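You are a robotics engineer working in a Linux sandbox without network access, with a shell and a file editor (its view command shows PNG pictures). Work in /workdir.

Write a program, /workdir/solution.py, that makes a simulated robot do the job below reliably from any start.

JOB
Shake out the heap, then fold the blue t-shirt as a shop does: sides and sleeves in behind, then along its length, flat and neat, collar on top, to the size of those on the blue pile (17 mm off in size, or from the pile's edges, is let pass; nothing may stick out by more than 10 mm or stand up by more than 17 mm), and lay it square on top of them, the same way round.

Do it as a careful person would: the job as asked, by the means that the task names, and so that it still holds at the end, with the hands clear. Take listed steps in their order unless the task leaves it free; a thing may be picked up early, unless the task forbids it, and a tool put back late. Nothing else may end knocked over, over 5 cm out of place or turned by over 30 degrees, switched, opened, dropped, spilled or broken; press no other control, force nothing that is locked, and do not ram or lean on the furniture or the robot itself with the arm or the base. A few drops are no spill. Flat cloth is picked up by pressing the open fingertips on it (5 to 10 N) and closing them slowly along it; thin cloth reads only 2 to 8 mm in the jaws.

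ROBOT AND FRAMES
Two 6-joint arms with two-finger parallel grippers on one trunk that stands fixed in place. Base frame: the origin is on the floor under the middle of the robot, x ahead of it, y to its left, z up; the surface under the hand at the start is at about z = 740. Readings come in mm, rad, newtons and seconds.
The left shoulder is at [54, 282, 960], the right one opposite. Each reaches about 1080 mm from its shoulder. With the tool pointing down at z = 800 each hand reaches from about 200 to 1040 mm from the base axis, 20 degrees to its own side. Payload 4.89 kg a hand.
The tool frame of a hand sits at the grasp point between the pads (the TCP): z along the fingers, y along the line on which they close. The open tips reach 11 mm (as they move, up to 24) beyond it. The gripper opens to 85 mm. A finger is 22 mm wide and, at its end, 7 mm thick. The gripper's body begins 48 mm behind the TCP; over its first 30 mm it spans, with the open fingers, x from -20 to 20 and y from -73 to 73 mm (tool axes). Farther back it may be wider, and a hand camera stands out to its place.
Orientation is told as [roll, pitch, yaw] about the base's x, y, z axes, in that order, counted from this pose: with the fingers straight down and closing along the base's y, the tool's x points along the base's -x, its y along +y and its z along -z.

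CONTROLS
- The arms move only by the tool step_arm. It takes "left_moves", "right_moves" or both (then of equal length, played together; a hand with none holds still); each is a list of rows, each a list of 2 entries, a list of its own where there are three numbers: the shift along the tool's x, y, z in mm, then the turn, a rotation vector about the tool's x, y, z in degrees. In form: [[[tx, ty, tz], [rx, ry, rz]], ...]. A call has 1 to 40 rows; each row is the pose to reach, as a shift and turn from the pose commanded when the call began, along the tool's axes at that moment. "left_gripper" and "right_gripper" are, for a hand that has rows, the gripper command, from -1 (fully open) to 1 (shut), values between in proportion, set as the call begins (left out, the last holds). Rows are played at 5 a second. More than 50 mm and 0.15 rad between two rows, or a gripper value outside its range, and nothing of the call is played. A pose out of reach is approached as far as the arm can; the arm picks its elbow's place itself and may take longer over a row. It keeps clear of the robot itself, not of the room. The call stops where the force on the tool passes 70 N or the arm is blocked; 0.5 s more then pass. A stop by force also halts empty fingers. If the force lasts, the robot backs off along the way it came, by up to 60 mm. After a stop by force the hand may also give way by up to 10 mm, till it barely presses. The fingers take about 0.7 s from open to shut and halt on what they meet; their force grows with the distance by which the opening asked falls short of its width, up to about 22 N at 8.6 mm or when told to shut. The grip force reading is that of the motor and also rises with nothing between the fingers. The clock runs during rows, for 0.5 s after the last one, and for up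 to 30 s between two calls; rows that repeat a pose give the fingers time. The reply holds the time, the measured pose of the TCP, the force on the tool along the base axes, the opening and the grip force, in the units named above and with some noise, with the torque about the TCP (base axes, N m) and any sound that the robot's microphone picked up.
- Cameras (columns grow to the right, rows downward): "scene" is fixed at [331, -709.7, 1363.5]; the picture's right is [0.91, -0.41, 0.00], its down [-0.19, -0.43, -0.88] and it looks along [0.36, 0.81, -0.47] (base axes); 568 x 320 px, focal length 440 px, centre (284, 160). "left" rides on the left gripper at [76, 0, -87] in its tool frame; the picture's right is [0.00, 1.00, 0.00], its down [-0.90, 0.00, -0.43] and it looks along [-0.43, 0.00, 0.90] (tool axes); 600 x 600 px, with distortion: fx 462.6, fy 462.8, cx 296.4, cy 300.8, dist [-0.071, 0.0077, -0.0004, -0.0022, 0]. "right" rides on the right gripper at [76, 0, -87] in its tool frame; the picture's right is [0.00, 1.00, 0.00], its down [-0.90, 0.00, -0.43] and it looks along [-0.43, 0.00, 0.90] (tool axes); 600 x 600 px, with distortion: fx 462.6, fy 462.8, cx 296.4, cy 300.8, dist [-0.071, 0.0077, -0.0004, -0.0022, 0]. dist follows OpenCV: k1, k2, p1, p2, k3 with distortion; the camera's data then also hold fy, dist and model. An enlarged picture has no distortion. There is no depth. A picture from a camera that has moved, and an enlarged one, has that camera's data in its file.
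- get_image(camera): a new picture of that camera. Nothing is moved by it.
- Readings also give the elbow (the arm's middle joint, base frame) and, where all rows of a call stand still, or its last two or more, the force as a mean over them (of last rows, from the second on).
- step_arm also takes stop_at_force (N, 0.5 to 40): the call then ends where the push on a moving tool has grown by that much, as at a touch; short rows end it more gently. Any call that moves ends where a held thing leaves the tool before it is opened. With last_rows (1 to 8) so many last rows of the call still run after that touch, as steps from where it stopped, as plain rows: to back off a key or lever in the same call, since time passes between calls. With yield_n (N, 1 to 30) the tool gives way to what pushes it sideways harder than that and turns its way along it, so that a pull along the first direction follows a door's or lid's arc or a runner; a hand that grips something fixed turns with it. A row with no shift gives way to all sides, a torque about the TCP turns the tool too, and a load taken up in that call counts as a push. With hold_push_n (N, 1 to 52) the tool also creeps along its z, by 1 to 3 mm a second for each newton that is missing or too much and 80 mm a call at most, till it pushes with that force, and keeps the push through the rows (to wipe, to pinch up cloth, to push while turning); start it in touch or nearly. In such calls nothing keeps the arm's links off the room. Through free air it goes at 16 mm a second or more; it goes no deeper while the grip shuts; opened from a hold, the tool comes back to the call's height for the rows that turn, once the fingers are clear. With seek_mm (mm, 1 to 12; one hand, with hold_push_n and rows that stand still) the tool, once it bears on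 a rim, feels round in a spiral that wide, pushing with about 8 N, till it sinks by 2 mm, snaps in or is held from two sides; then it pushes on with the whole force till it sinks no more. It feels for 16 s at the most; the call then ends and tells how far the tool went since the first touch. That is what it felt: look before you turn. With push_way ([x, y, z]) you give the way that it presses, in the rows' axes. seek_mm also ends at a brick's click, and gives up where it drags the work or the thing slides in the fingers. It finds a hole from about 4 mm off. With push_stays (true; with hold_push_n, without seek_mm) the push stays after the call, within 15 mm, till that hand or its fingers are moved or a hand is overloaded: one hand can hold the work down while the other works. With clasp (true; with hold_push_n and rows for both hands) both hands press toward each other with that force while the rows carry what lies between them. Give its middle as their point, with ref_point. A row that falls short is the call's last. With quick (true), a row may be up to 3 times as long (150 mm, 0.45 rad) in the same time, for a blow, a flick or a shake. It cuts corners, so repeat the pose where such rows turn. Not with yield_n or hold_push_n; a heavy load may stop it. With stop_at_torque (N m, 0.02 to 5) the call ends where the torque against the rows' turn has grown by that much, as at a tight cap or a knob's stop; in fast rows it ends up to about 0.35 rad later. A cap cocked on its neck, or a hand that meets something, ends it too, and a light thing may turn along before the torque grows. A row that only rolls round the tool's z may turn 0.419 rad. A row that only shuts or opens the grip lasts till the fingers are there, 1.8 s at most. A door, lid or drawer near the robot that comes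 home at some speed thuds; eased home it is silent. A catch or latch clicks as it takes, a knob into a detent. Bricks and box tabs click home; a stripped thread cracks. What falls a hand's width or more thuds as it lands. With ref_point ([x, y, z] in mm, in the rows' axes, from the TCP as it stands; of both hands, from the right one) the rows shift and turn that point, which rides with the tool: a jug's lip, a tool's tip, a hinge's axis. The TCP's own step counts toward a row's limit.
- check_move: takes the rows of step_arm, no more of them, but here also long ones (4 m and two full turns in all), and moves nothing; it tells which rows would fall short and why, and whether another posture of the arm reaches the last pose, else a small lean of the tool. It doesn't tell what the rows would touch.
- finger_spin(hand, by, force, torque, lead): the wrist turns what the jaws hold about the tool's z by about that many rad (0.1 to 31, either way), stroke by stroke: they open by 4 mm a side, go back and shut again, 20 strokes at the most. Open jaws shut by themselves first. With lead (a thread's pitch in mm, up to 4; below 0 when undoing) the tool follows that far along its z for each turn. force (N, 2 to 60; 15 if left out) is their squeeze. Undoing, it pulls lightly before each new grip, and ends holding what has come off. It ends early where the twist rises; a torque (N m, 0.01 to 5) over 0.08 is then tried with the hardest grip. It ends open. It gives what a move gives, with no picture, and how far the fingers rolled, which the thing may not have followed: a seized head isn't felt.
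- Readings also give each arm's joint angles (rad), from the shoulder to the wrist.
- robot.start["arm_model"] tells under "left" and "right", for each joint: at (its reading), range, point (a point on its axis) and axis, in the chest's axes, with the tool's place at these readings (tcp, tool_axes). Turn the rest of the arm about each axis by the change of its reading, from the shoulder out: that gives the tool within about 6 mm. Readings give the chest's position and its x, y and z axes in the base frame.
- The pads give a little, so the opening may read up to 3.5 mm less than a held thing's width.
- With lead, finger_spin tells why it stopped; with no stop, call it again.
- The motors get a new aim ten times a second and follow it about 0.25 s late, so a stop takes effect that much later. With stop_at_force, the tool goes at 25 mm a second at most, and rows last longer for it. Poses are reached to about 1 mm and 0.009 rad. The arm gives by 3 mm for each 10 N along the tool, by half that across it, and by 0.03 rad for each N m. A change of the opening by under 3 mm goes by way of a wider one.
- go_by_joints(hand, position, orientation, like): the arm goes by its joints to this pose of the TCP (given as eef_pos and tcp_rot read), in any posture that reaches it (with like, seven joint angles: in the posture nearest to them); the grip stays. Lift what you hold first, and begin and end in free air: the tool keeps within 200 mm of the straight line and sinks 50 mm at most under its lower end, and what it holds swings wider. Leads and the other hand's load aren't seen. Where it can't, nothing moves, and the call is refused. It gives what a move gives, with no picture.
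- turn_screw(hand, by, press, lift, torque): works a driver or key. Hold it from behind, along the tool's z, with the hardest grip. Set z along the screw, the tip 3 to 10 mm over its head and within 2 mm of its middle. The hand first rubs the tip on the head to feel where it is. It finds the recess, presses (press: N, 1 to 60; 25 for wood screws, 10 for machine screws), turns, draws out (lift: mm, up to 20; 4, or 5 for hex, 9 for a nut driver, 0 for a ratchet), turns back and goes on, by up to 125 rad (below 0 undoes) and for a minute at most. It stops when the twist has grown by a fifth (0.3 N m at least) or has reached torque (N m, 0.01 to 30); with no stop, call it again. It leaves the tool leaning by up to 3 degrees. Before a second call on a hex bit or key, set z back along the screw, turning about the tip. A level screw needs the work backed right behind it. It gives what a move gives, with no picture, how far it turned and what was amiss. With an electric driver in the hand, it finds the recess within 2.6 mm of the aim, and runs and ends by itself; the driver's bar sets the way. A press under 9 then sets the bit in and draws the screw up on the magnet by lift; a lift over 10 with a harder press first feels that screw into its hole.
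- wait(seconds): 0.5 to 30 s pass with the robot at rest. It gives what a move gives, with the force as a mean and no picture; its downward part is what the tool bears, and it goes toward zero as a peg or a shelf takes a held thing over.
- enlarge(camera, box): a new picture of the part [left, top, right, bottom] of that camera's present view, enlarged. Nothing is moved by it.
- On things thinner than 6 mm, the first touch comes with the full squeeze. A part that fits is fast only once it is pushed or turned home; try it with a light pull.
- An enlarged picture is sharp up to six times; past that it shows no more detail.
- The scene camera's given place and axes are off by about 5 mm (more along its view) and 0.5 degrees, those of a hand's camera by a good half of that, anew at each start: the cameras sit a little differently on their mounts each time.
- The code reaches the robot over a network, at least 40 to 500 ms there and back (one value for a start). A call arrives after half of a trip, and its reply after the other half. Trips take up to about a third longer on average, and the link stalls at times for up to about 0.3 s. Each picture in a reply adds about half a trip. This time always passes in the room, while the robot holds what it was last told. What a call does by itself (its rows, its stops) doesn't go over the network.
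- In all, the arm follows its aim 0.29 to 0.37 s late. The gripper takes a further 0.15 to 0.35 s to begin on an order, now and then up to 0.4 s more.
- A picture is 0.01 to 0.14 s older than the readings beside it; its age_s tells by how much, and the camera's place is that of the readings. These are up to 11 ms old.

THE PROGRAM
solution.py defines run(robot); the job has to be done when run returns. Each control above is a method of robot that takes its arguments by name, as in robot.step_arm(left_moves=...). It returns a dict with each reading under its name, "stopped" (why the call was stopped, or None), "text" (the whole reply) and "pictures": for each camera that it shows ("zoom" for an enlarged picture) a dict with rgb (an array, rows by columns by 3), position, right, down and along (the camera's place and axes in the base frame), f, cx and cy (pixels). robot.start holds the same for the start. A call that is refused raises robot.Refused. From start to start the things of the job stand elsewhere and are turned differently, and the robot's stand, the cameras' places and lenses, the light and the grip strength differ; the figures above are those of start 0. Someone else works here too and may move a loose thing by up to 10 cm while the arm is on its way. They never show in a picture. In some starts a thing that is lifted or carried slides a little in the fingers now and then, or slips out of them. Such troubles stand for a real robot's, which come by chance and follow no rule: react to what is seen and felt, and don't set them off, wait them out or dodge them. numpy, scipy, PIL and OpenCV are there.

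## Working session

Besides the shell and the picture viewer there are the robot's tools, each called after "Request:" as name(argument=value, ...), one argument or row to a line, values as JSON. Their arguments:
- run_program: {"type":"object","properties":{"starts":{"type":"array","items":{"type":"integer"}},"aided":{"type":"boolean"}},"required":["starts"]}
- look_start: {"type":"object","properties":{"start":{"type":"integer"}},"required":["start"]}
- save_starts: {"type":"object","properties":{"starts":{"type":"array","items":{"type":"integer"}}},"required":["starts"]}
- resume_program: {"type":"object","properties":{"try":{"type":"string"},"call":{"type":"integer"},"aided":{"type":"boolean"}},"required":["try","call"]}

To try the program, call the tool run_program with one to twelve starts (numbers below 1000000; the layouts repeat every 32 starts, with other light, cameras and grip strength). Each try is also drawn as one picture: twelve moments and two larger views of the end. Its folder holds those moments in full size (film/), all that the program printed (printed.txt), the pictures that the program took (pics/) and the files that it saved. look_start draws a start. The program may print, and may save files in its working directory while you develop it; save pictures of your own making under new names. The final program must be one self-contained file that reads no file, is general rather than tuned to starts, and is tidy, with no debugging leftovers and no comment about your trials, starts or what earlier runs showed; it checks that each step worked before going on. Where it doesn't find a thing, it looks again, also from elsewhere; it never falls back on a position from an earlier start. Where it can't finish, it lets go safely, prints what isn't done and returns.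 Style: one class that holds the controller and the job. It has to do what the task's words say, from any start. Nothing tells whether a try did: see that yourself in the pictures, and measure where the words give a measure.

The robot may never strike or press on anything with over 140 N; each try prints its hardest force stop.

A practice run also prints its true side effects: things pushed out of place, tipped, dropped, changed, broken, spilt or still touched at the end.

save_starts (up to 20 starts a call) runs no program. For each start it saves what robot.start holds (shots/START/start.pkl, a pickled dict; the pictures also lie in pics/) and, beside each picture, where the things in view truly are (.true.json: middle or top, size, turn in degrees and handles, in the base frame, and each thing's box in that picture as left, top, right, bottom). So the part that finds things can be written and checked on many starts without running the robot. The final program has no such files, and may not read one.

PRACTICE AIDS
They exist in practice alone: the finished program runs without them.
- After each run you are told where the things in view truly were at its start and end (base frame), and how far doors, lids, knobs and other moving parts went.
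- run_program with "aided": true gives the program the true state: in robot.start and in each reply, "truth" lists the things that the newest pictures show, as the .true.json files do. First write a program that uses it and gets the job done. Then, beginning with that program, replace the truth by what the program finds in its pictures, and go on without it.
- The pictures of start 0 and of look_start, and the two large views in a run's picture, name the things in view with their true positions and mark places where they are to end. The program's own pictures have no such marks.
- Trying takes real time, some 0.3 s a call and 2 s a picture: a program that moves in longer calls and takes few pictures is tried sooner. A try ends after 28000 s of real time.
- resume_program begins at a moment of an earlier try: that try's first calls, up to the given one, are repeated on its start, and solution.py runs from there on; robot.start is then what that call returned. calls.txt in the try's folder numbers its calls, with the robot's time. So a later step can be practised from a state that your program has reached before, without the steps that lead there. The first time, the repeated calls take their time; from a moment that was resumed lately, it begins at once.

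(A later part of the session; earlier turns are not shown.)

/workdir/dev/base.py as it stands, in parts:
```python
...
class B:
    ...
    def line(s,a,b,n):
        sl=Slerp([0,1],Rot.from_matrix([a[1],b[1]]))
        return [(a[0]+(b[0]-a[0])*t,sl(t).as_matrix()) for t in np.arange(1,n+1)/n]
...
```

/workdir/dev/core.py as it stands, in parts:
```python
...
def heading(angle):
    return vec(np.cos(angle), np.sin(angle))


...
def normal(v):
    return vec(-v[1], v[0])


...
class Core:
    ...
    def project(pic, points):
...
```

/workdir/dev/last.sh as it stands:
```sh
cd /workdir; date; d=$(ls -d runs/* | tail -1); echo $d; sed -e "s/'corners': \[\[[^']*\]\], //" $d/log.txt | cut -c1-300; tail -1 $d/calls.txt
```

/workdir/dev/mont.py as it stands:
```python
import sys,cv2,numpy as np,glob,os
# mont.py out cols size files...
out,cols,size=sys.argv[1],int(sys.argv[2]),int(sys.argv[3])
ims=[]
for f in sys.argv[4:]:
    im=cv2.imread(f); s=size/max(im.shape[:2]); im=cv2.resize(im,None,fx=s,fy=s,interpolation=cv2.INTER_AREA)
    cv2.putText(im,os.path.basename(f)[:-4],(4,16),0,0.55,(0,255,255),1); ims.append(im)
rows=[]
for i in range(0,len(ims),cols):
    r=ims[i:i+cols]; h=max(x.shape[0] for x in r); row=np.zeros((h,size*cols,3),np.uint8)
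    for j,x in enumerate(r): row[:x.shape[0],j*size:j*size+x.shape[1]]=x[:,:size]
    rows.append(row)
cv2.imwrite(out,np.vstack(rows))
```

Request:
resume_program(
  try="runs/008_start9",
  call=85,
  aided=true,
)

```text
start 9: the program ran to its end; ended at 251 s after 33 calls; force stops 0; side effects: none; picture: runs/012_start9/film.png
truly, at the start (base frame, mm): blue t-shirt middle [711.0, 397.0, 768.0], its own corners (two of the hem, then the upper outer ends) [[652.0, 425.0, 742.0], [665.0, 334.0, 742.0], [690.0, 302.0, 741.0], [682.0, 485.0, 741.0]], the middle of its top edge [806.0, 360.0, 742.0], 20% lying open; threaded spindle middle [394.0, 650.0, 796.0], turned 90.0 degrees; press crank middle [484.0, 626.0, 765.0], turned -90.0 degrees; brass press cap middle [574.0, 625.0, 757.0], turned 90.0 degrees; steel piston middle [659.0, 630.0, 755.0], turned 90.0 degrees; three-legged press stand middle [588.0, 775.0, 787.0], turned -90.0 degrees; wide-holed die middle [394.0, 729.0, 763.0], turned 90.0 degrees; folded blue t-shirt middle [419.0, 328.0, 771.0], turned -80.0 degrees; folded blue t-shirt middle [430.0, 340.0, 750.0], turned -83.0 degrees; wooden die board middle [394.0, 775.0, 758.0], turned -90.0 degrees; red tea towel middle [809.0, 108.0, 760.0], its own corners [[735.0, 98.0, 741.0], [830.0, -5.0, 741.0], [864.0, 175.0, 767.0], [818.0, 254.0, 741.0]], 19% lying open; leaflet middle [833.0, 775.0, 873.0], turned -90.0 degrees; yellow napkin middle [802.0, -177.0, 760.0], its own corners [[786.0, -108.0, 741.0], [845.0, -205.0, 741.0], [843.0, -266.0, 741.0], [718.0, -153.0, 741.0]], 23% lying open
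truly, at the end (base frame, mm): blue t-shirt middle [378.0, 341.0, 797.0], its own corners (two of the hem, then the upper outer ends) [[481.0, 405.0, 793.0], [495.0, 354.0, 789.0], [378.0, 339.0, 795.0], [396.0, 285.0, 810.0]], the middle of its top edge [490.0, 343.0, 797.0], 23% lying open; threaded spindle middle [394.0, 650.0, 796.0], turned 90.0 degrees; folded blue t-shirt middle [404.0, 347.0, 771.0], turned -77.0 degrees; press crank middle [484.0, 626.0, 765.0], turned -90.0 degrees; folded blue t-shirt middle [420.0, 354.0, 750.0], turned -82.0 degrees; wooden die board middle [394.0, 775.0, 758.0], turned -90.0 degrees; white sock middle [432.0, -481.0, 748.0], its own corners (two of the hem, then the upper outer ends) [[345.0, -579.0, 751.0], [481.0, -516.0, 749.0], [491.0, -357.0, 750.0], [440.0, -357.0, 751.0]], the middle of its top edge [417.0, -492.0, 748.0], 100% lying open; cream laundry tray middle [479.0, -472.0, 757.0], turned -90.0 degrees; white sock middle [557.0, -481.0, 748.0], its own corners (two of the hem, then the upper outer ends) [[470.0, -578.0, 751.0], [607.0, -515.0, 749.0], [616.0, -357.0, 749.0], [565.0, -357.0, 751.0]], the middle of its top edge [543.0, -492.0, 748.0], 100% lying open
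```

```bash
source /workdir/dev/last.sh; python3 dev/mont.py view/a.png 4 440 $(ls $d/pics/*.png | tail -n +2)
```

```text
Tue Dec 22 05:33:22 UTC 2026
runs/012_start9
[194.5 s, real 19] pressed l:[707.0, 6.0, 3.0] F[0.2, 1.4, 3.9] w34.0 g0.3 r:[712.0, -112.0, 4.0] F[0.4, -0.7, 3.6] w34.0 g0.3
[200.3 s, real 62] shut l:[707.0, 5.0, 4.0] F[-1.1, -0.8, 5.9] w3.8 g6.5 r:[713.0, -111.0, 5.0] F[-0.7, -0.8, 6.9] w4.4 g38.1
[205.2 s, real 105] over l:[327.0, -10.0, 28.0] F[-1.1, -0.4, 0.2] w3.6 g5.1 r:[332.0, -126.0, 28.0] F[0.5, -0.4, 0.8] w4.0 g37.9
   truth {'centre': [401.0, -66.0, 755.0], 'top_z': 782.0, 'own_corners': [[274.0, -51.0, 747.0], [277.0, -60.0, 743.0], [408.0, -63.0, 760.0], [410.0, -117.0, 752.0]], 'lies_open': 0.23, 'neck': [310.0, -78.0, 741.0]}
fold 499.0 -66.0 [ 268. -147.] [499.  13.]
[221.3 s, real 160] pressed l:[483.0, -65.0, 10.0] F[0.8, 0.0, 2.2] w50.0 g0.8 r:[432.0, -452.0, 348.0] F[-0.3, -0.3, -0.4] w85.1 g0.1
[223.6 s, real 187] shut l:[483.0, -66.0, 12.0] F[1.0, -0.7, 7.6] w7.8 g32.3 r:[431.0, -452.0, 348.0] F[0.2, 1.0, -0.2] w85.1 g0.1
[226.7 s, real 216] up l:[310.0, -65.0, 256.0] F[0.1, 0.6, -1.3] w7.3 g31.9 r:[432.0, -452.0, 348.0] F[-0.7, 0.2, -0.6] w85.1 g0.0
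   truth {'centre': [304.0, -64.0, 916.0], 'top_z': 1017.0, 'own_corners': [[275.0, -29.0, 802.0], [279.0, -68.0, 800.0], [297.0, -63.0, 921.0], [319.0, -120.0, 908.0]], 'lies_open': 0.09, 'neck': [314.0, -80.0, 803.0]}
[232.0 s, real 264] beyond l:[538.0, 379.0, 212.0] F[-0.7, 0.1, -0.2] w7.3 g31.5 r:[432.0, -452.0, 348.0] F[-0.2, 0.4, 0.4] w85.1 g0.0
   truth {'centre': [538.0, 379.0, 871.0], 'top_z': 973.0, 'own_corners': [[520.0, 413.0, 760.0], [527.0, 367.0, 761.0], [530.0, 379.0, 875.0], [567.0, 328.0, 865.0]], 'lies_open': 0.08, 'neck': [562.0, 365.0, 759.0]}
   truth {'centre': [433.0, 353.0, 838.0], 'top_z': 919.0, 'own_corners': [[514.0, 405.0, 786.0], [519.0, 357.0, 784.0], [417.0, 352.0, 831.0], [448.0, 297.0, 833.0]], 'lies_open': 0.16, 'neck': [529.0, 340.0, 784.0]}
[237.8 s, real 356] down l:[319.0, 327.0, 58.0] F[1.5, 0.4, 8.2] w6.9 g30.9 r:[432.0, -453.0, 348.0] F[-0.4, 0.5, 0.8] w85.1 g0.0
   truth {'centre': [385.0, 342.0, 796.0], 'top_z': 833.0, 'own_corners': [[481.0, 405.0, 793.0], [495.0, 354.0, 789.0], [377.0, 339.0, 795.0], [403.0, 286.0, 809.0]], 'lies_open': 0.21, 'neck': [499.0, 340.0, 795.0]}
   truth {'centre': [378.0, 341.0, 797.0], 'top_z': 823.0, 'own_corners': [[481.0, 405.0, 793.0], [495.0, 354.0, 789.0], [378.0, 339.0, 795.0], [396.0, 285.0, 810.0]], 'lies_open': 0.23, 'neck': [490.0, 343.0, 797.0]}
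   truth {'centre': [378.0, 341.0, 797.0], 'top_z': 823.0, 'own_corners': [[481.0, 405.0, 793.0], [495.0, 354.0, 789.0], [378.0, 339.0, 795.0], [396.0, 285.0, 810.0]], 'lies_open': 0.23, 'neck': [490.0, 343.0, 797.0]}
[251.2 s, real 435] end l:[377.0, 482.0, 113.0] F[-0.2, -1.1, -0.2] w85.1 g0.1 r:[432.0, -452.0, 348.0] F[0.0, -0.3, -1.1] w85.1 g0.1
118 251.4 s get_image
```

View /workdir/view/a.png

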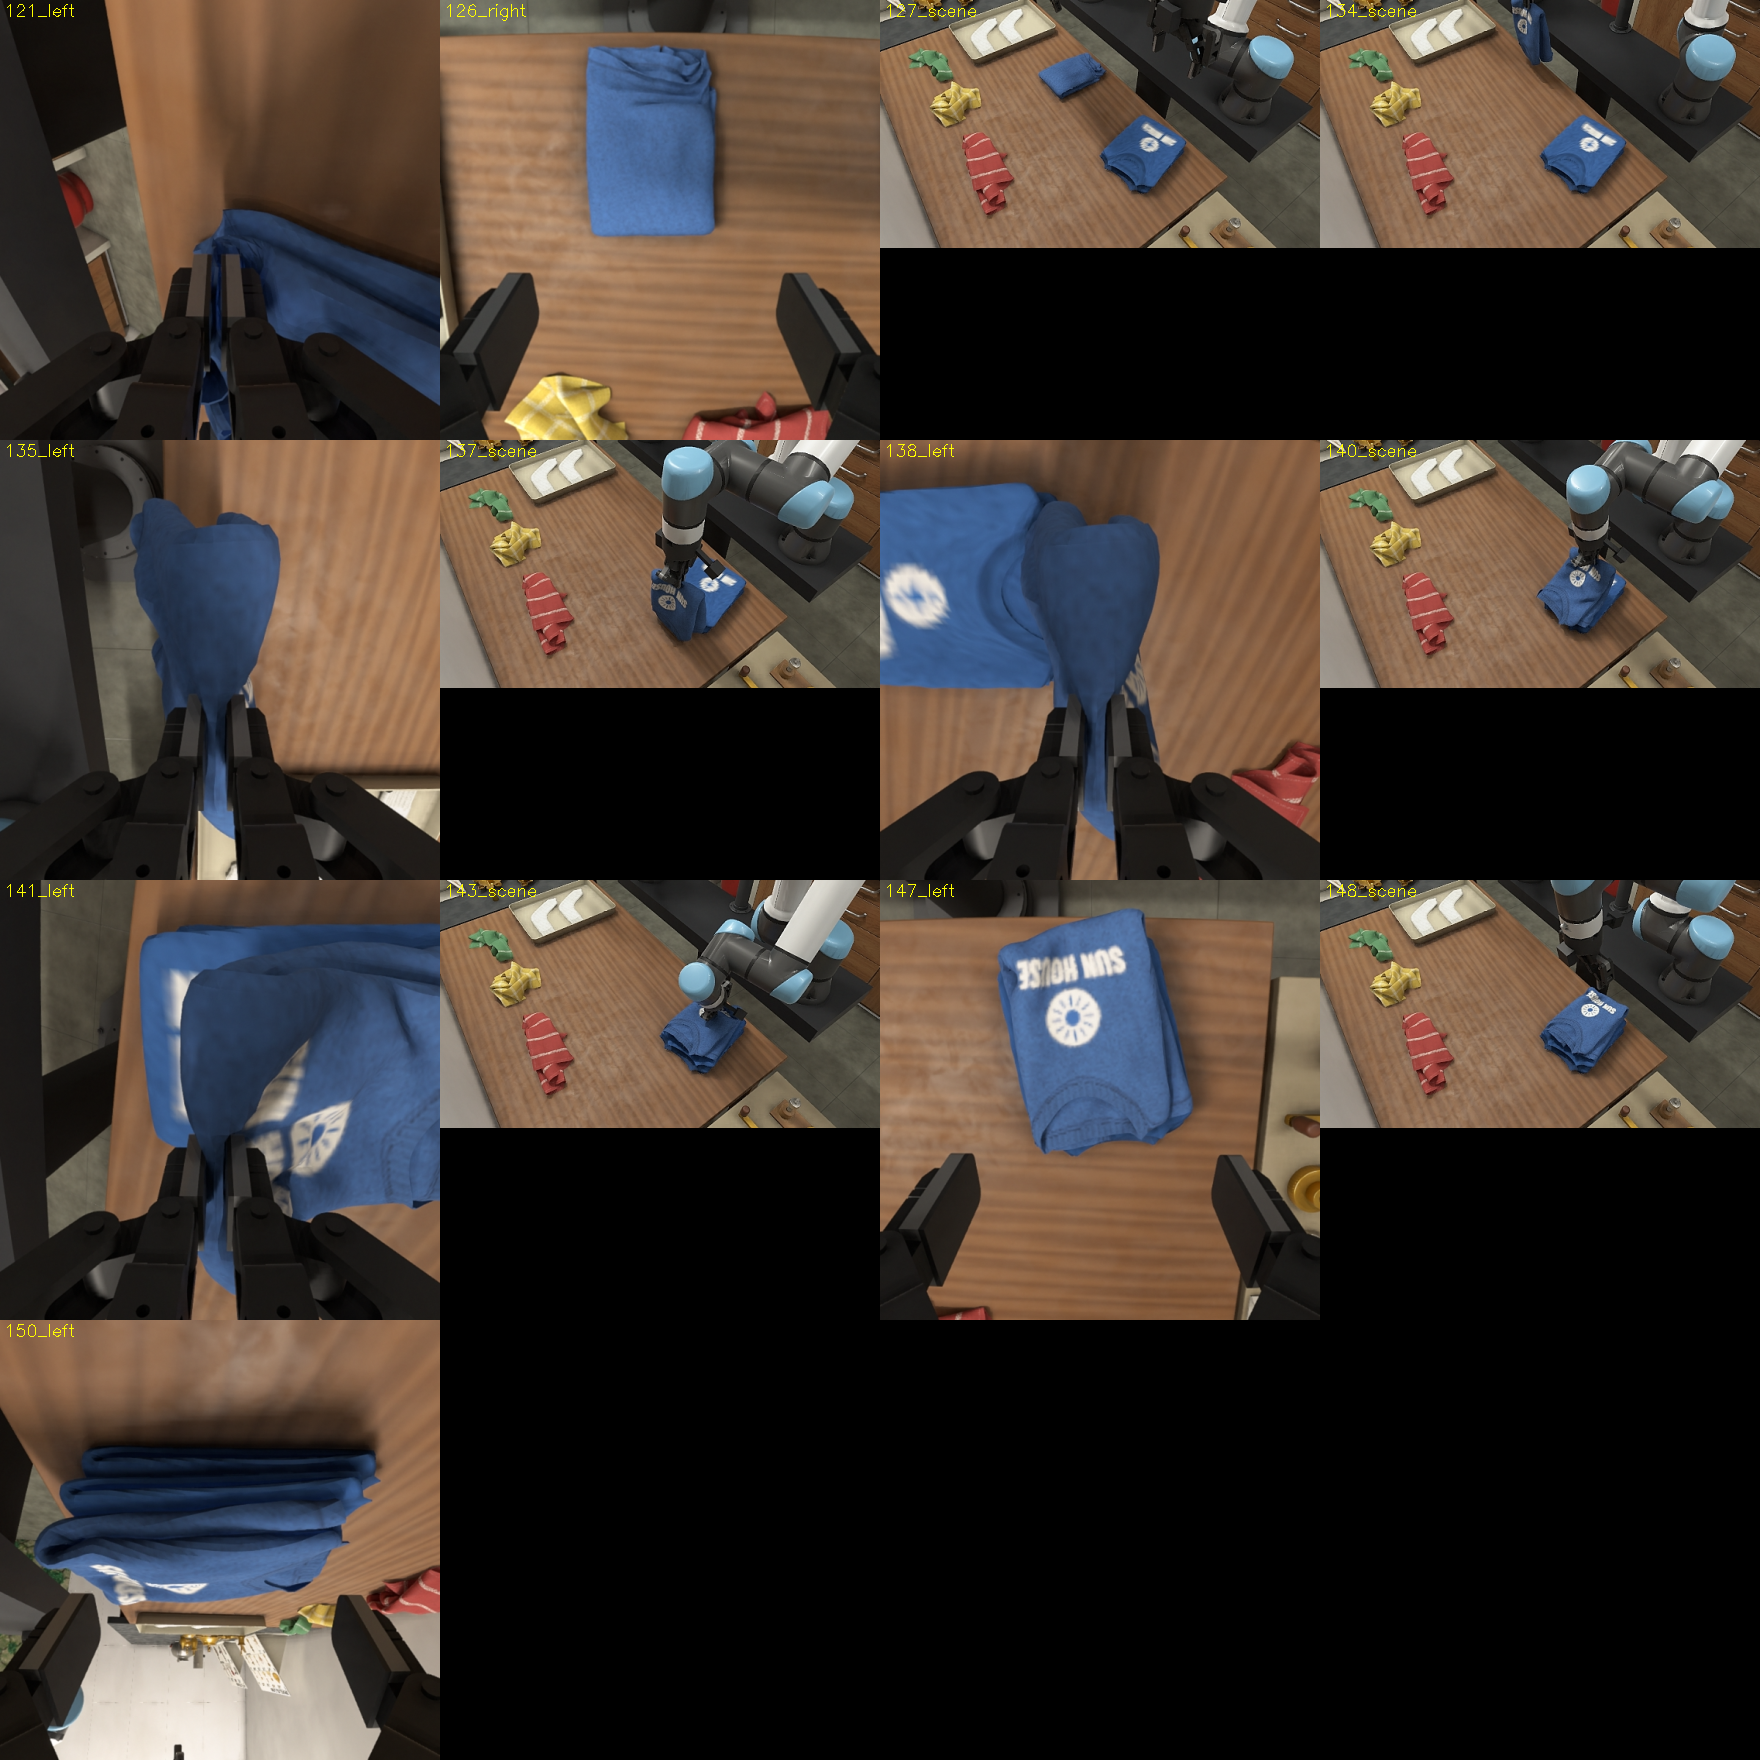

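```bash
cd /workdir; python3 - <<'E'
import cv2,glob,numpy as np
rows=[]
for s in (0,3,5,6,7,9,14,15):
    r=[]
    for f in sorted(glob.glob(f'runs/006_start{s}/top*.png')):
        im=cv2.imread(f)
        im=cv2.copyMakeBorder(im,0,700-im.shape[0],0,800-im.shape[1],0)[100:600,50:750]
        im=cv2.resize(im,None,fx=.5,fy=.5,interpolation=cv2.INTER_AREA); cv2.putText(im,str(s),(4,16),0,.6,(0,255,255),1); r.append(im)
    while len(r)<5: r.append(np.zeros_like(r[0]))
    rows.append(np.hstack(r))
cv2.imwrite('view/a.png',np.vstack(rows))
E
python3 - <<'E'
import json,glob
for s in range(16):
    seen={}
    for f in glob.glob(f'/workdir/shots/{s}/pics/*.true.json'):
        for t in json.load(open(f))['things']:
            if t['name'].startswith('folded') : seen[round(t['centre'][2])]=(t['centre'],t['yaw']+90,t['size'])
            if t['name']=='blue t-shirt': seen['heap']=t['centre']
    print(s,seen)
E
```

```text
0 {'heap': [725.0, -27.0, 768.0]}
1 {'heap': [741.0, 10.0, 768.0], 771: ([411.0, -70.0, 771.0], -4.0, [189.0, 229.0, 21.0]), 750: ([421.0, -71.0, 750.0], -7.0, [189.0, 229.0, 21.0])}
2 {'heap': [785.0, -20.0, 768.0], 771: ([462.0, -110.0, 771.0], -10.0, [189.0, 229.0, 21.0]), 750: ([472.0, -113.0, 750.0], -13.0, [189.0, 229.0, 21.0])}
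3 {'heap': [713.0, 9.0, 768.0], 771: ([413.0, -64.0, 771.0], -2.0, [189.0, 229.0, 21.0]), 750: ([423.0, -63.0, 750.0], -5.0, [189.0, 229.0, 21.0])}
4 {'heap': [748.0, -40.0, 768.0], 771: ([407.0, -61.0, 771.0], -2.0, [189.0, 229.0, 21.0]), 750: ([417.0, -61.0, 750.0], -5.0, [189.0, 229.0, 21.0])}
5 {'heap': [705.0, 296.0, 768.0], 771: ([424.0, 197.0, 771.0], 17.0, [189.0, 229.0, 21.0]), 750: ([433.0, 208.0, 750.0], 15.0, [189.0, 229.0, 21.0])}
6 {'heap': [707.0, 97.0, 768.0], 771: ([363.0, 32.0, 771.0], 1.0, [189.0, 229.0, 21.0]), 750: ([373.0, 36.0, 750.0], -2.0, [189.0, 229.0, 21.0])}
7 {'heap': [678.0, 44.0, 768.0]}
8 {'heap': [740.0, 27.0, 768.0], 771: ([467.0, -58.0, 771.0], -7.0, [189.0, 229.0, 21.0]), 750: ([477.0, -62.0, 750.0], -10.0, [189.0, 229.0, 21.0])}
9 {'heap': [711.0, 397.0, 768.0], 771: ([419.0, 328.0, 771.0], 10.0, [189.0, 229.0, 21.0]), 750: ([430.0, 340.0, 750.0], 7.0, [189.0, 229.0, 21.0])}
10 {'heap': [668.0, 106.0, 768.0], 771: ([370.0, 79.0, 771.0], 3.0, [189.0, 229.0, 21.0]), 750: ([382.0, 85.0, 750.0], 1.0, [189.0, 229.0, 21.0])}
11 {'heap': [734.0, -10.0, 768.0], 771: ([436.0, -42.0, 771.0], 6.0, [189.0, 229.0, 21.0]), 750: ([448.0, -33.0, 750.0], 4.0, [189.0, 229.0, 21.0])}
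12 {'heap': [738.0, 6.0, 768.0], 771: ([421.0, -27.0, 771.0], 4.0, [189.0, 229.0, 21.0])}
13 {'heap': [687.0, -16.0, 768.0]}
14 {'heap': [755.0, 112.0, 768.0], 771: ([474.0, 84.0, 771.0], -14.0, [189.0, 229.0, 21.0]), 750: ([484.0, 84.0, 750.0], -17.0, [189.0, 229.0, 21.0])}
15 {'heap': [733.0, 114.0, 768.0], 771: ([436.0, -43.0, 771.0], 1.0, [189.0, 229.0, 21.0]), 750: ([446.0, -39.0, 750.0], -2.0, [189.0, 229.0, 21.0])}Traceback (most recent call last):
  File "<stdin>", line 9, in <module>
IndexError: list index out of range
```

View /workdir/view/a.png

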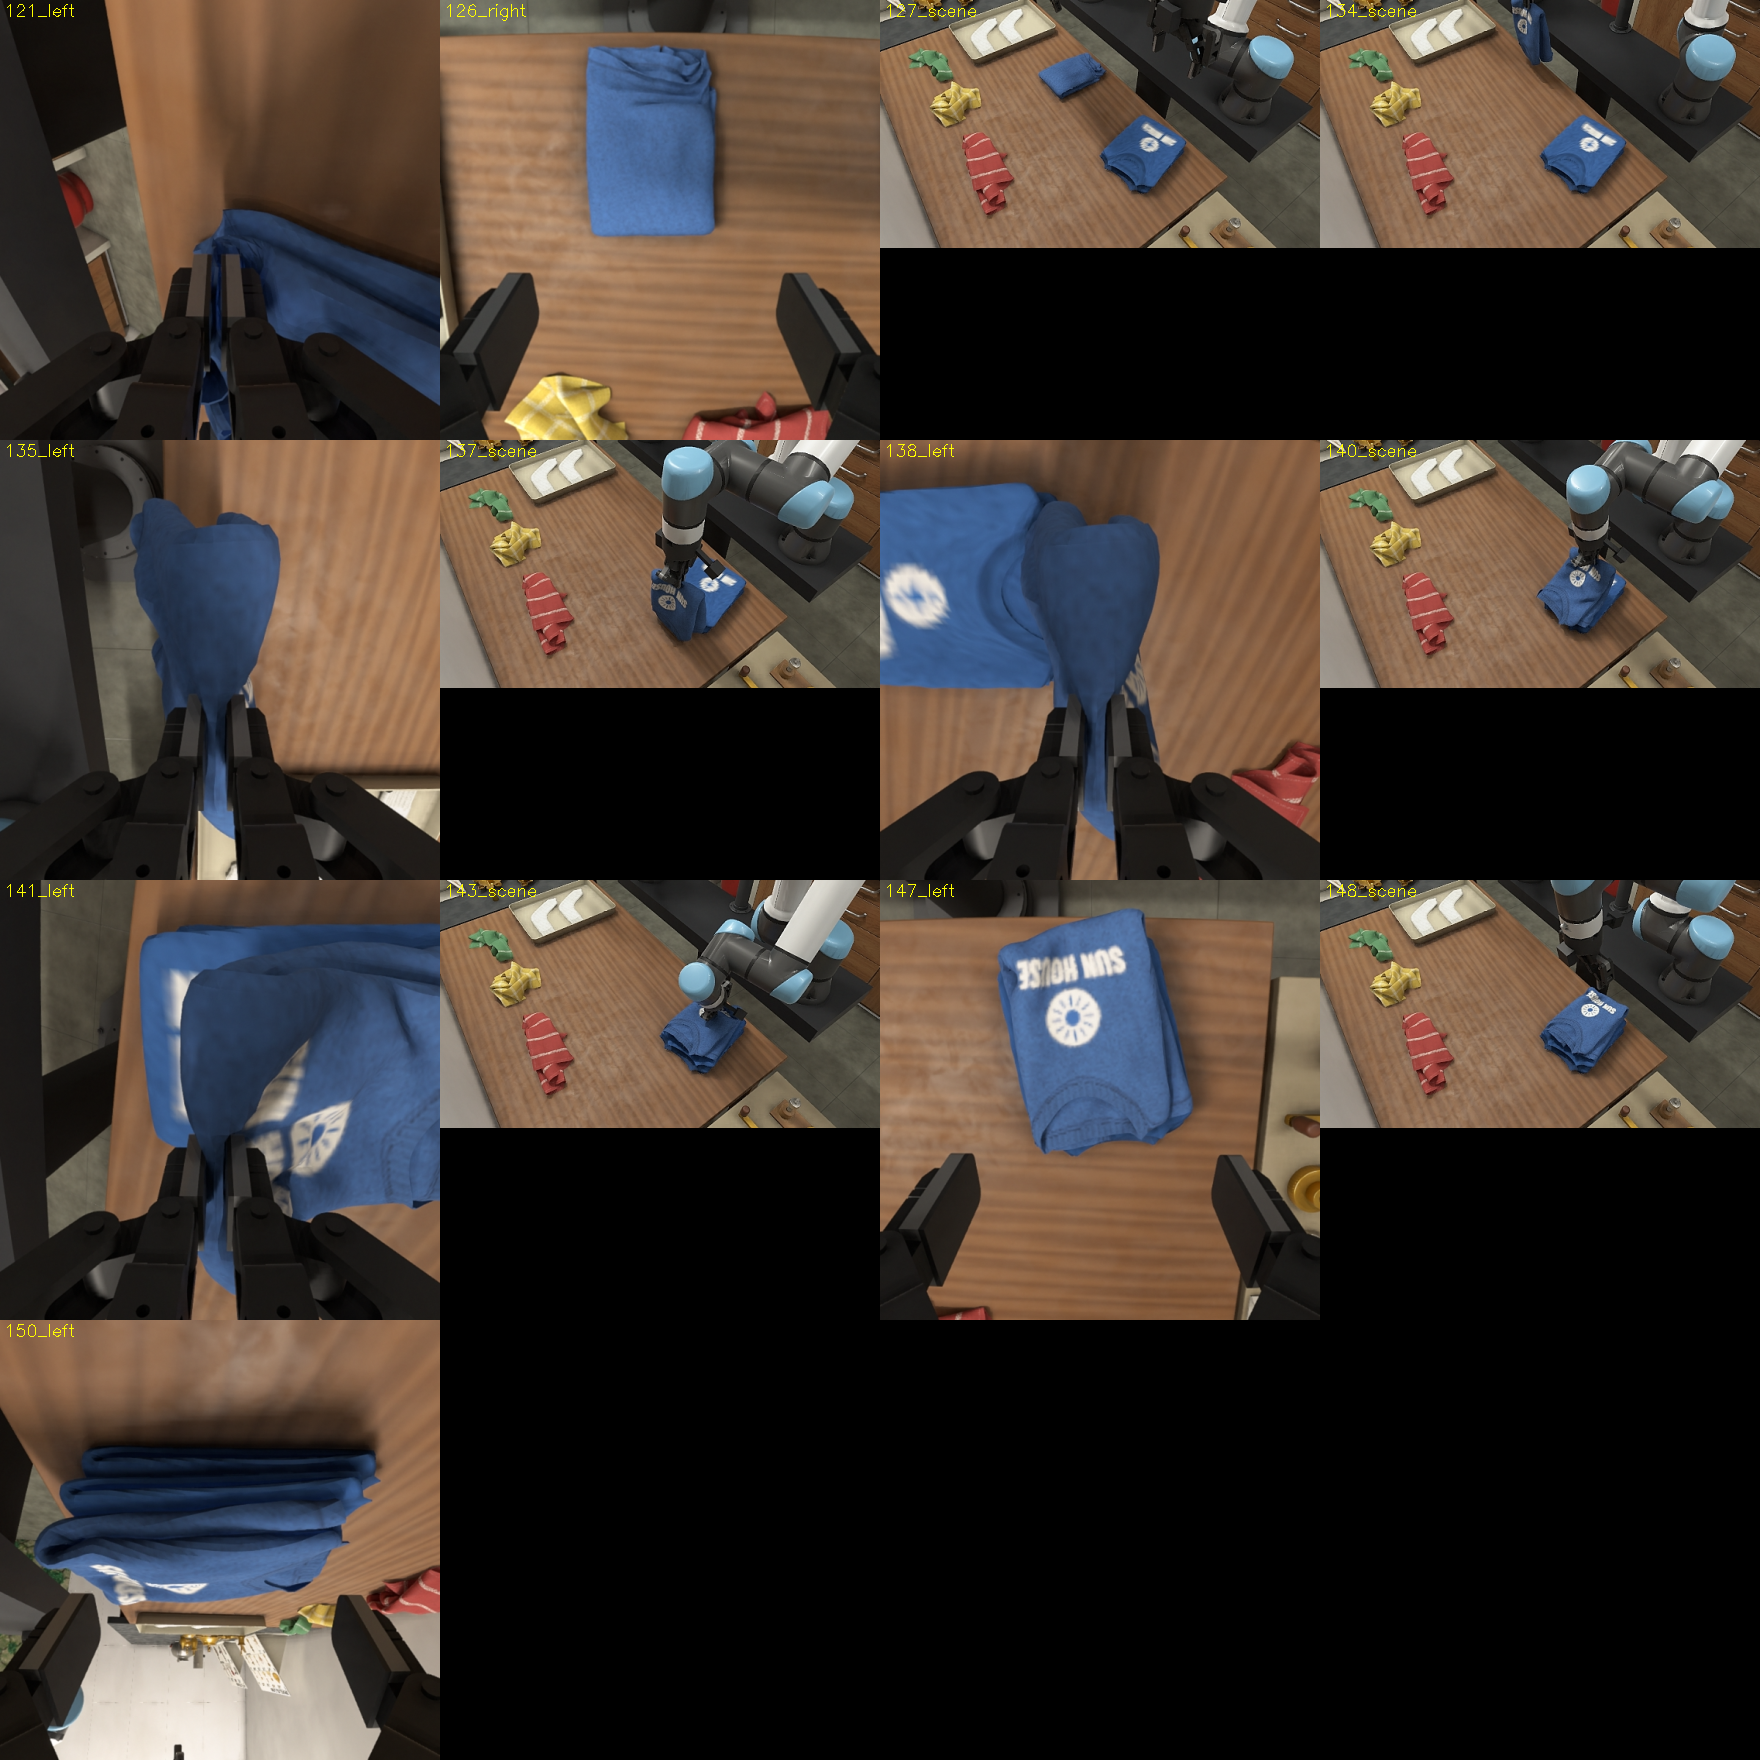

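```bash
cd /workdir; cat > dev/off.py <<'E'
import json,cv2,numpy as np,glob,sys,os
def load(f):
    p={k:(np.array(v) if isinstance(v,list) else v) for k,v in json.load(open(f[:-4]+'.json')).items()}
    p['rgb']=cv2.imread(f)[...,::-1].copy(); return p
E
python3 - <<'E'
import sys; sys.path.insert(0,'dev')
from off import *
exec(open('dev/core.py').read())
out=[]
for s,c in ((3,(413,-64)),(6,(363,32)),(14,(474,84)),(15,(436,-43))):
  for f in sorted(glob.glob(f'runs/006_start{s}/pics/00[1-4]*.png')):
    p=load(f)
    x,y=np.meshgrid(np.arange(-150,150,.5)+c[0],np.arange(-130,130,.5)+c[1],indexing='ij')
    u,v=Core.project(p,np.stack([x,y,x*0+774],-1))
    if not(60<u[300,260]<540 and 60<v[300,260]<450): continue
    im=cv2.remap(p['rgb'],u.astype('f4'),v.astype('f4'),cv2.INTER_CUBIC)[...,::-1].copy()
    for k in range(-100,101,50):
        cv2.line(im,(260+2*k,0),(260+2*k,600),(0,255,255),1); cv2.line(im,(0,300+2*k),(520,300+2*k),(0,255,255),1)
    print(f,p['position']); out.append(im)
cv2.imwrite('view/a.png',np.hstack(out[:3]))
E
```

```text
runs/006_start3/pics/003_right.png [ 563.5 -330.  1377.8]
runs/006_start14/pics/002_left.png [ 563.8  332.  1379.4]
runs/006_start15/pics/003_right.png [ 560.9 -329.9 1376.5]
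```

View /workdir/view/a.png

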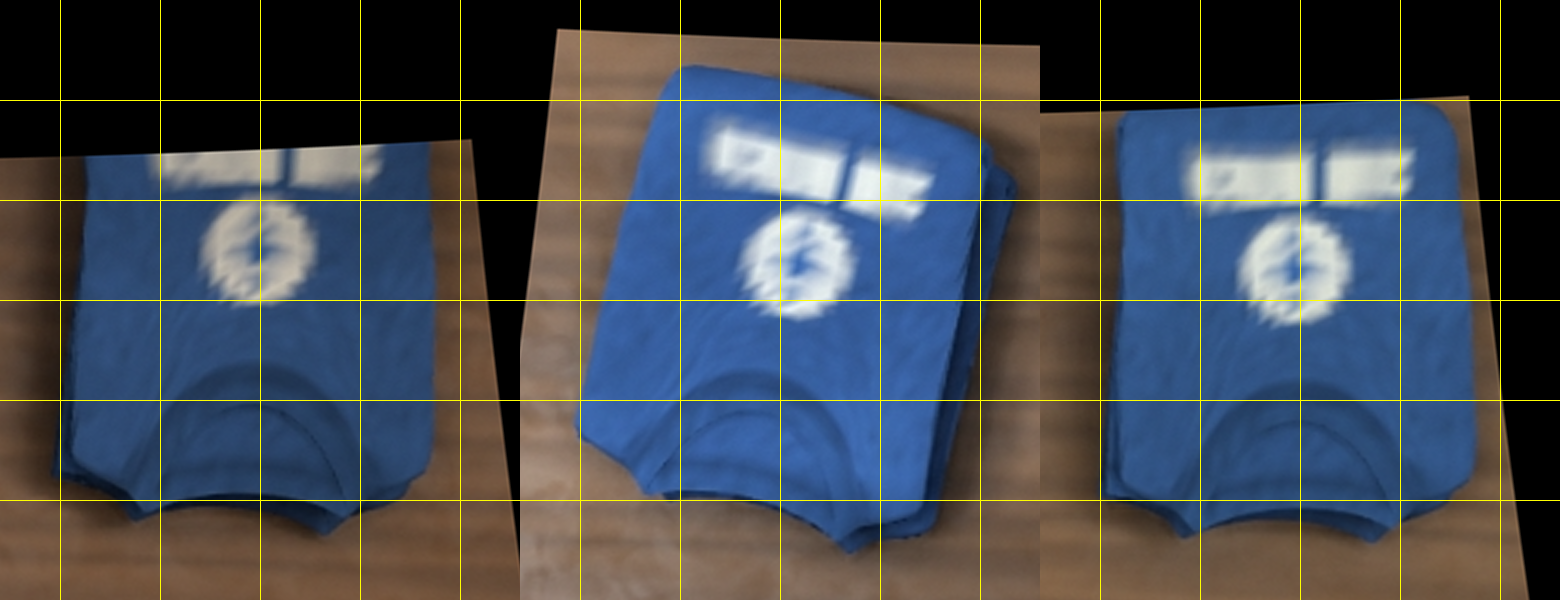

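```bash
cd /workdir; python3 - <<'E'
import sys; sys.path.insert(0,'dev')
from off import *
exec(open('dev/core.py').read())
out=[]
for f,c,a in (('runs/011_start9/pics/137_left.png',(404,347),13),('runs/011_start9/pics/124_left.png',(404,347),13),('runs/011_start9/pics/140_left.png',(404,347),13),('runs/012_start9/pics/138_left.png',(404,347),13)):
    p=load(f); im=p['rgb'][...,::-1].copy(); w=heading(np.radians(a)); n=normal(w)
    for z,col in((781.5,(0,255,255)),(760.5,(0,0,255))):
        pts=[]
        C=[c+w*i*114.5+n*j*94.5 for i,j in((1,1),(1,-1),(-1,-1),(-1,1),(1,1))]
        for A,B in zip(C,C[1:]): pts+=[[*(A+(B-A)*t),z] for t in np.linspace(0,1,10)]
        u,v=Core.project(p,np.array(pts)); cv2.polylines(im,[np.stack([u,v],1).round().astype(np.int32)],0,col,1)
    out.append(im); print(p['position'])
cv2.imwrite('view/a.png',np.vstack([np.hstack(out[:2]),np.hstack(out[2:])]))
E
```

```text
[ 405.6  264.9 1138.7]
[ 516.5  435.2 1313.1]
[389.  531.5 879.1]
[ 521.   452.4 1061.8]
```

View /workdir/view/a.png

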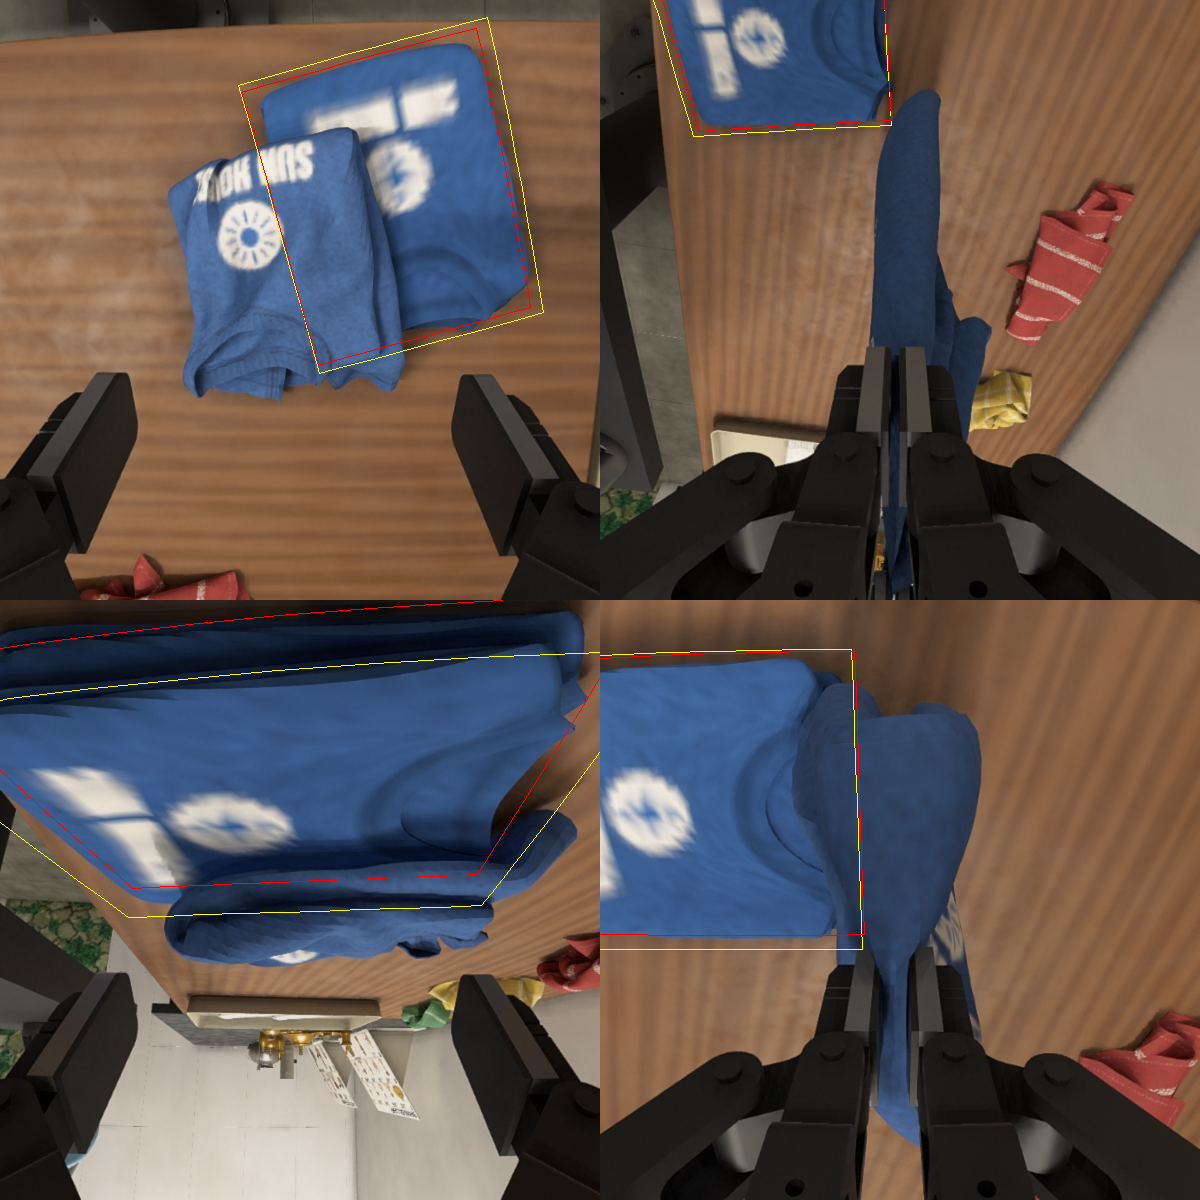

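```bash
cd /workdir; python3 - <<'E'
import cv2,glob,numpy as np
rows=[]
for s in (0,3,5,6,7,9,14,15):
    r=[]
    for f in sorted(glob.glob(f'runs/006_start{s}/top*.png')):
        im=cv2.imread(f)
        im=cv2.copyMakeBorder(im,0,700-im.shape[0],0,800-im.shape[1],0)[100:600,50:750]
        im=cv2.resize(im,None,fx=.5,fy=.5,interpolation=cv2.INTER_AREA); cv2.putText(im,str(s),(4,16),0,.6,(0,255,255),1); r.append(im)
    if not r: continue
    while len(r)<5: r.append(np.zeros_like(r[0]))
    rows.append(np.hstack(r))
cv2.imwrite('view/a.png',np.vstack(rows))
E
```

```text
(no output)
```

View /workdir/view/a.png

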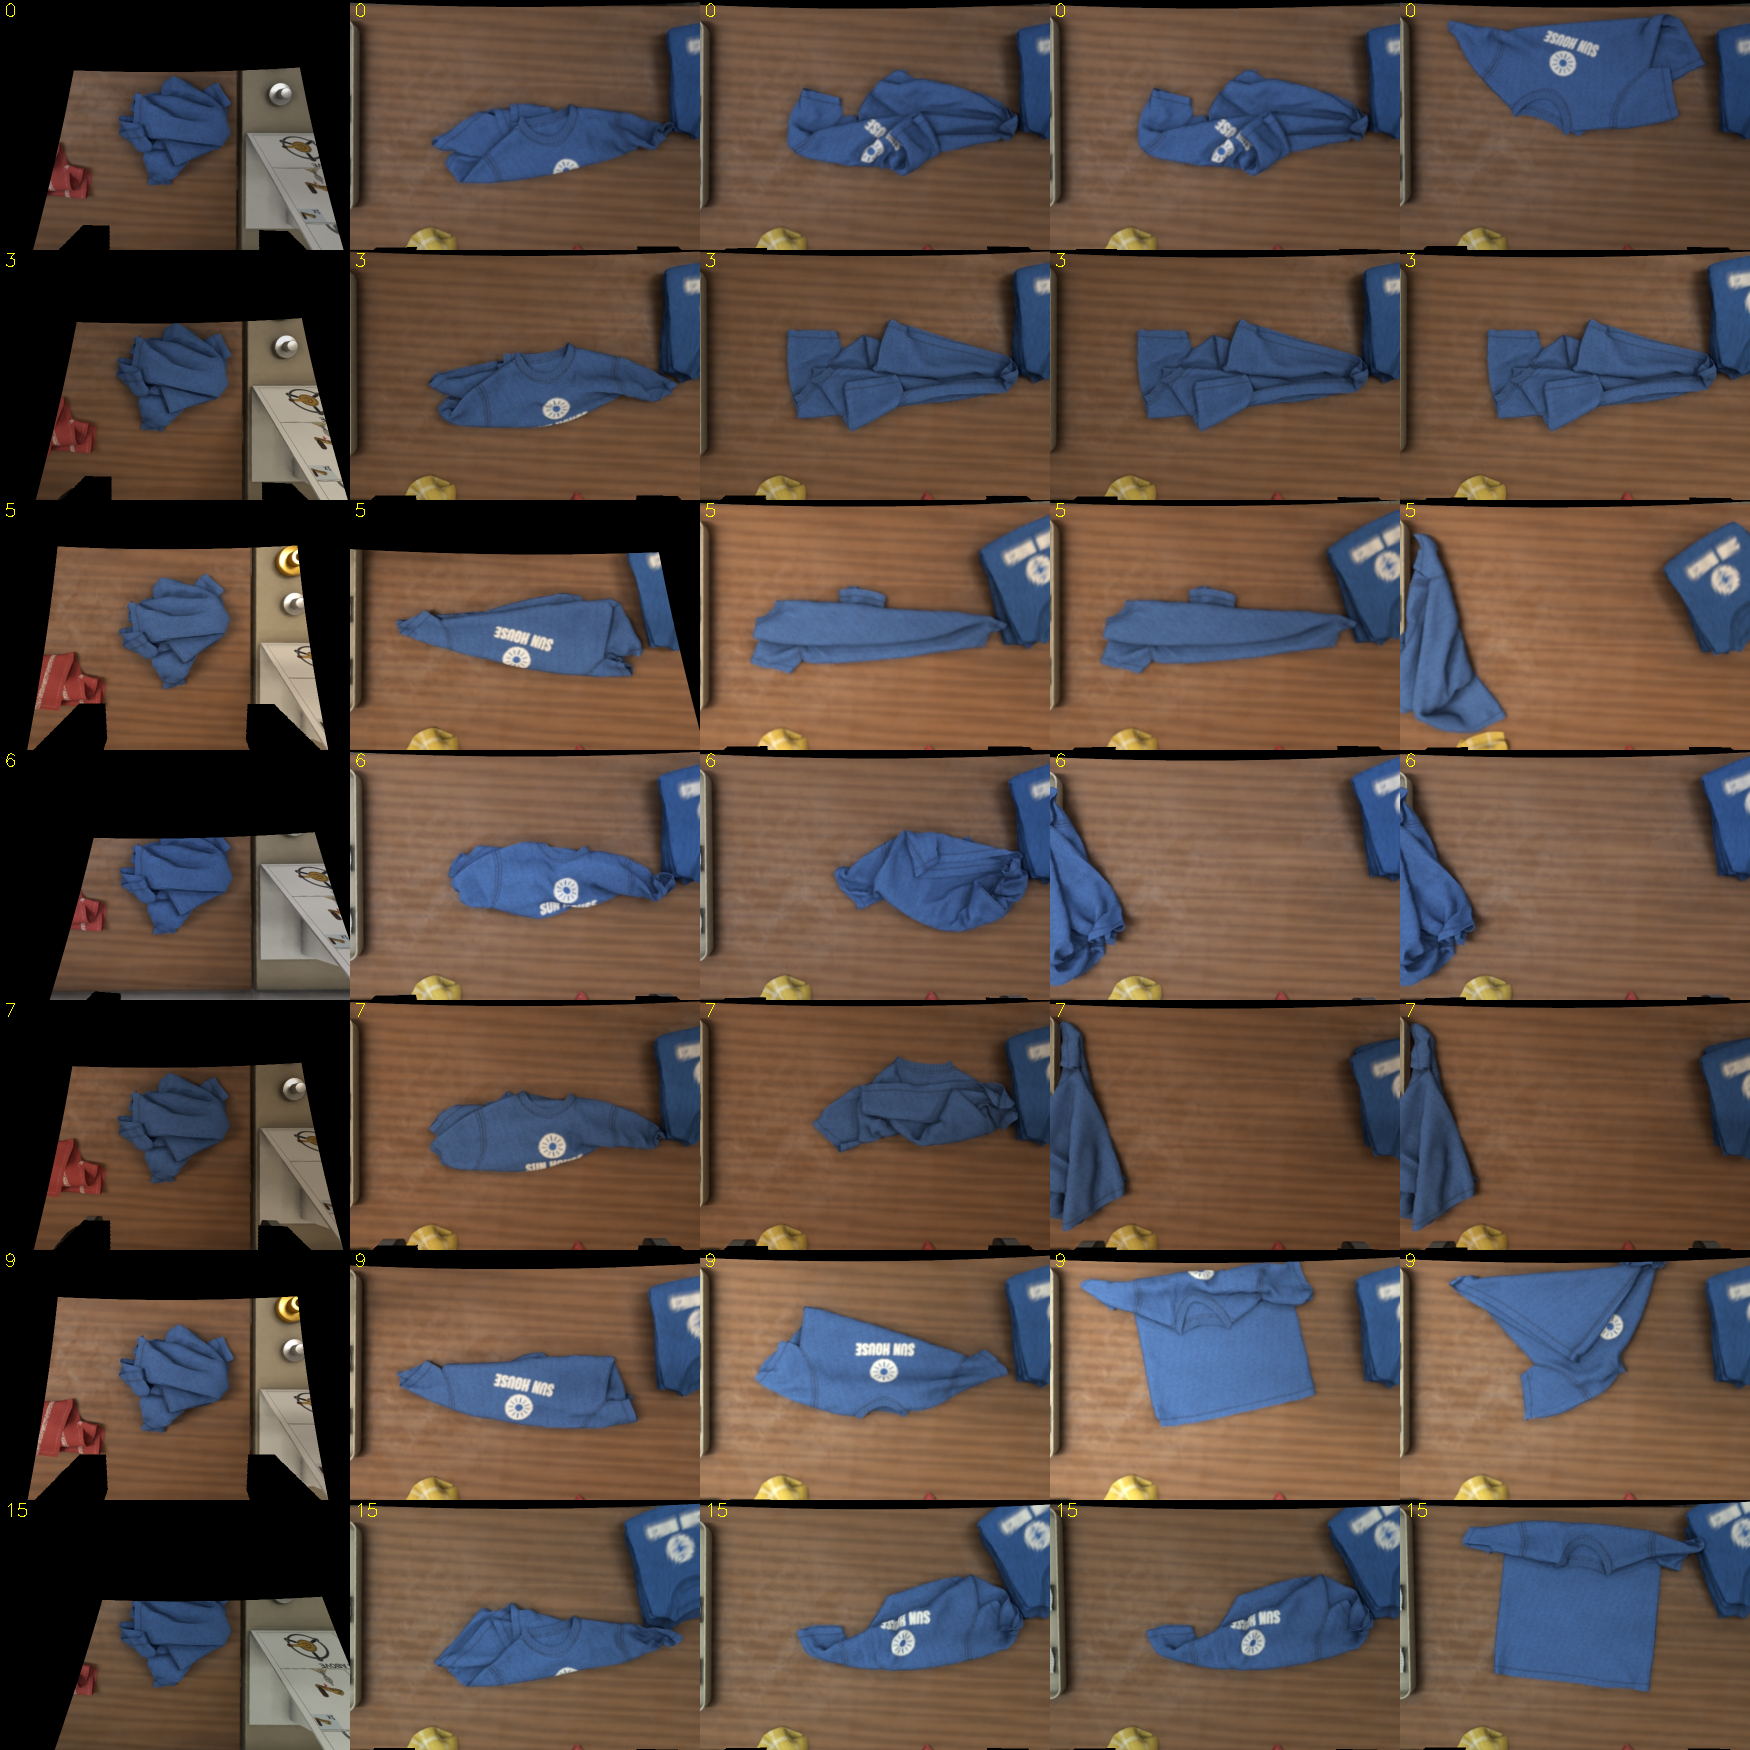

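```bash
cd /workdir; python3 - <<'E'
import pickle
s=pickle.load(open('shots/0/start.pkl','rb'))
print(s.keys())
for j in s['arm_model']['left']['joints'] if 'joints' in s['arm_model']['left'] else s['arm_model']['left'].items(): print(j)
E
python3 - <<'E'
import cv2,glob,numpy as np
r=[]
for s in (0,3,5,9):
    im=cv2.imread(f'/workdir/runs/006_start{s}/top01_heap.png')[190:500,250:560]
    r.append(cv2.resize(im,None,fx=1.4,fy=1.4,interpolation=cv2.INTER_CUBIC))
a=np.hstack(r)
r=[]
for s,f in ((0,'003_right'),(3,'002_left'),(9,'003_right'),(14,'003_right')):
    r.append(cv2.resize(cv2.imread(f'/workdir/runs/006_start{s}/pics/{f}.png'),(434,434),interpolation=cv2.INTER_AREA))
cv2.imwrite('/workdir/view/a.png',np.vstack([a,np.hstack(r)]))
E
```

```text
dict_keys(['stopped', 'text', 'time_s', 'left_eef_pos', 'left_tcp_rot', 'left_ft_force', 'left_torque', 'left_grip_width', 'left_finger_force', 'left_joint angles', 'left_elbow', 'right_eef_pos', 'right_tcp_rot', 'right_ft_force', 'right_torque', 'right_grip_width', 'right_finger_force', 'right_joint angles', 'right_elbow', 'chest position', 'chest axes', 'pictures', 'arm_model'])
('at', [0.04555, 0.17593, 0.0, 1.69489, 1.87117, 1.57045, 0.04625])
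('range', [[-2.96706, 2.96706], [-1.65806, 1.95477], [0.0, 0.0], [0.03491, 2.86234], [-1.15192, 4.76475], [-2.96706, 2.96706], [-3.05433, 3.05433]])
('point', [[60.0, 420.0, 0.0], [53.7, 282.1, 0.0], [53.7, 282.1, 0.0], [134.0, 409.6, 418.4], [508.1, 392.6, 302.6], [502.3, 265.7, 302.6], [602.2, 261.1, 202.6]])
('axis', [[0.0, 0.0, -1.0], [0.0455, 0.999, 0.0], [0.0, 0.0, 0.0], [0.0455, 0.999, 0.0], [-0.0455, -0.999, 0.0], [0.999, -0.0455, 0.0003], [-0.0003, 0.0003, 1.0]])
('slides', [False, False, False, False, False, False, False])
('tcp', [602.3, 261.1, 60.5])
('tool_axes', [[-1.0, -0.0006, -0.0003], [-0.0006, 1.0, -0.0003], [0.0003, -0.0003, -1.0]])
```

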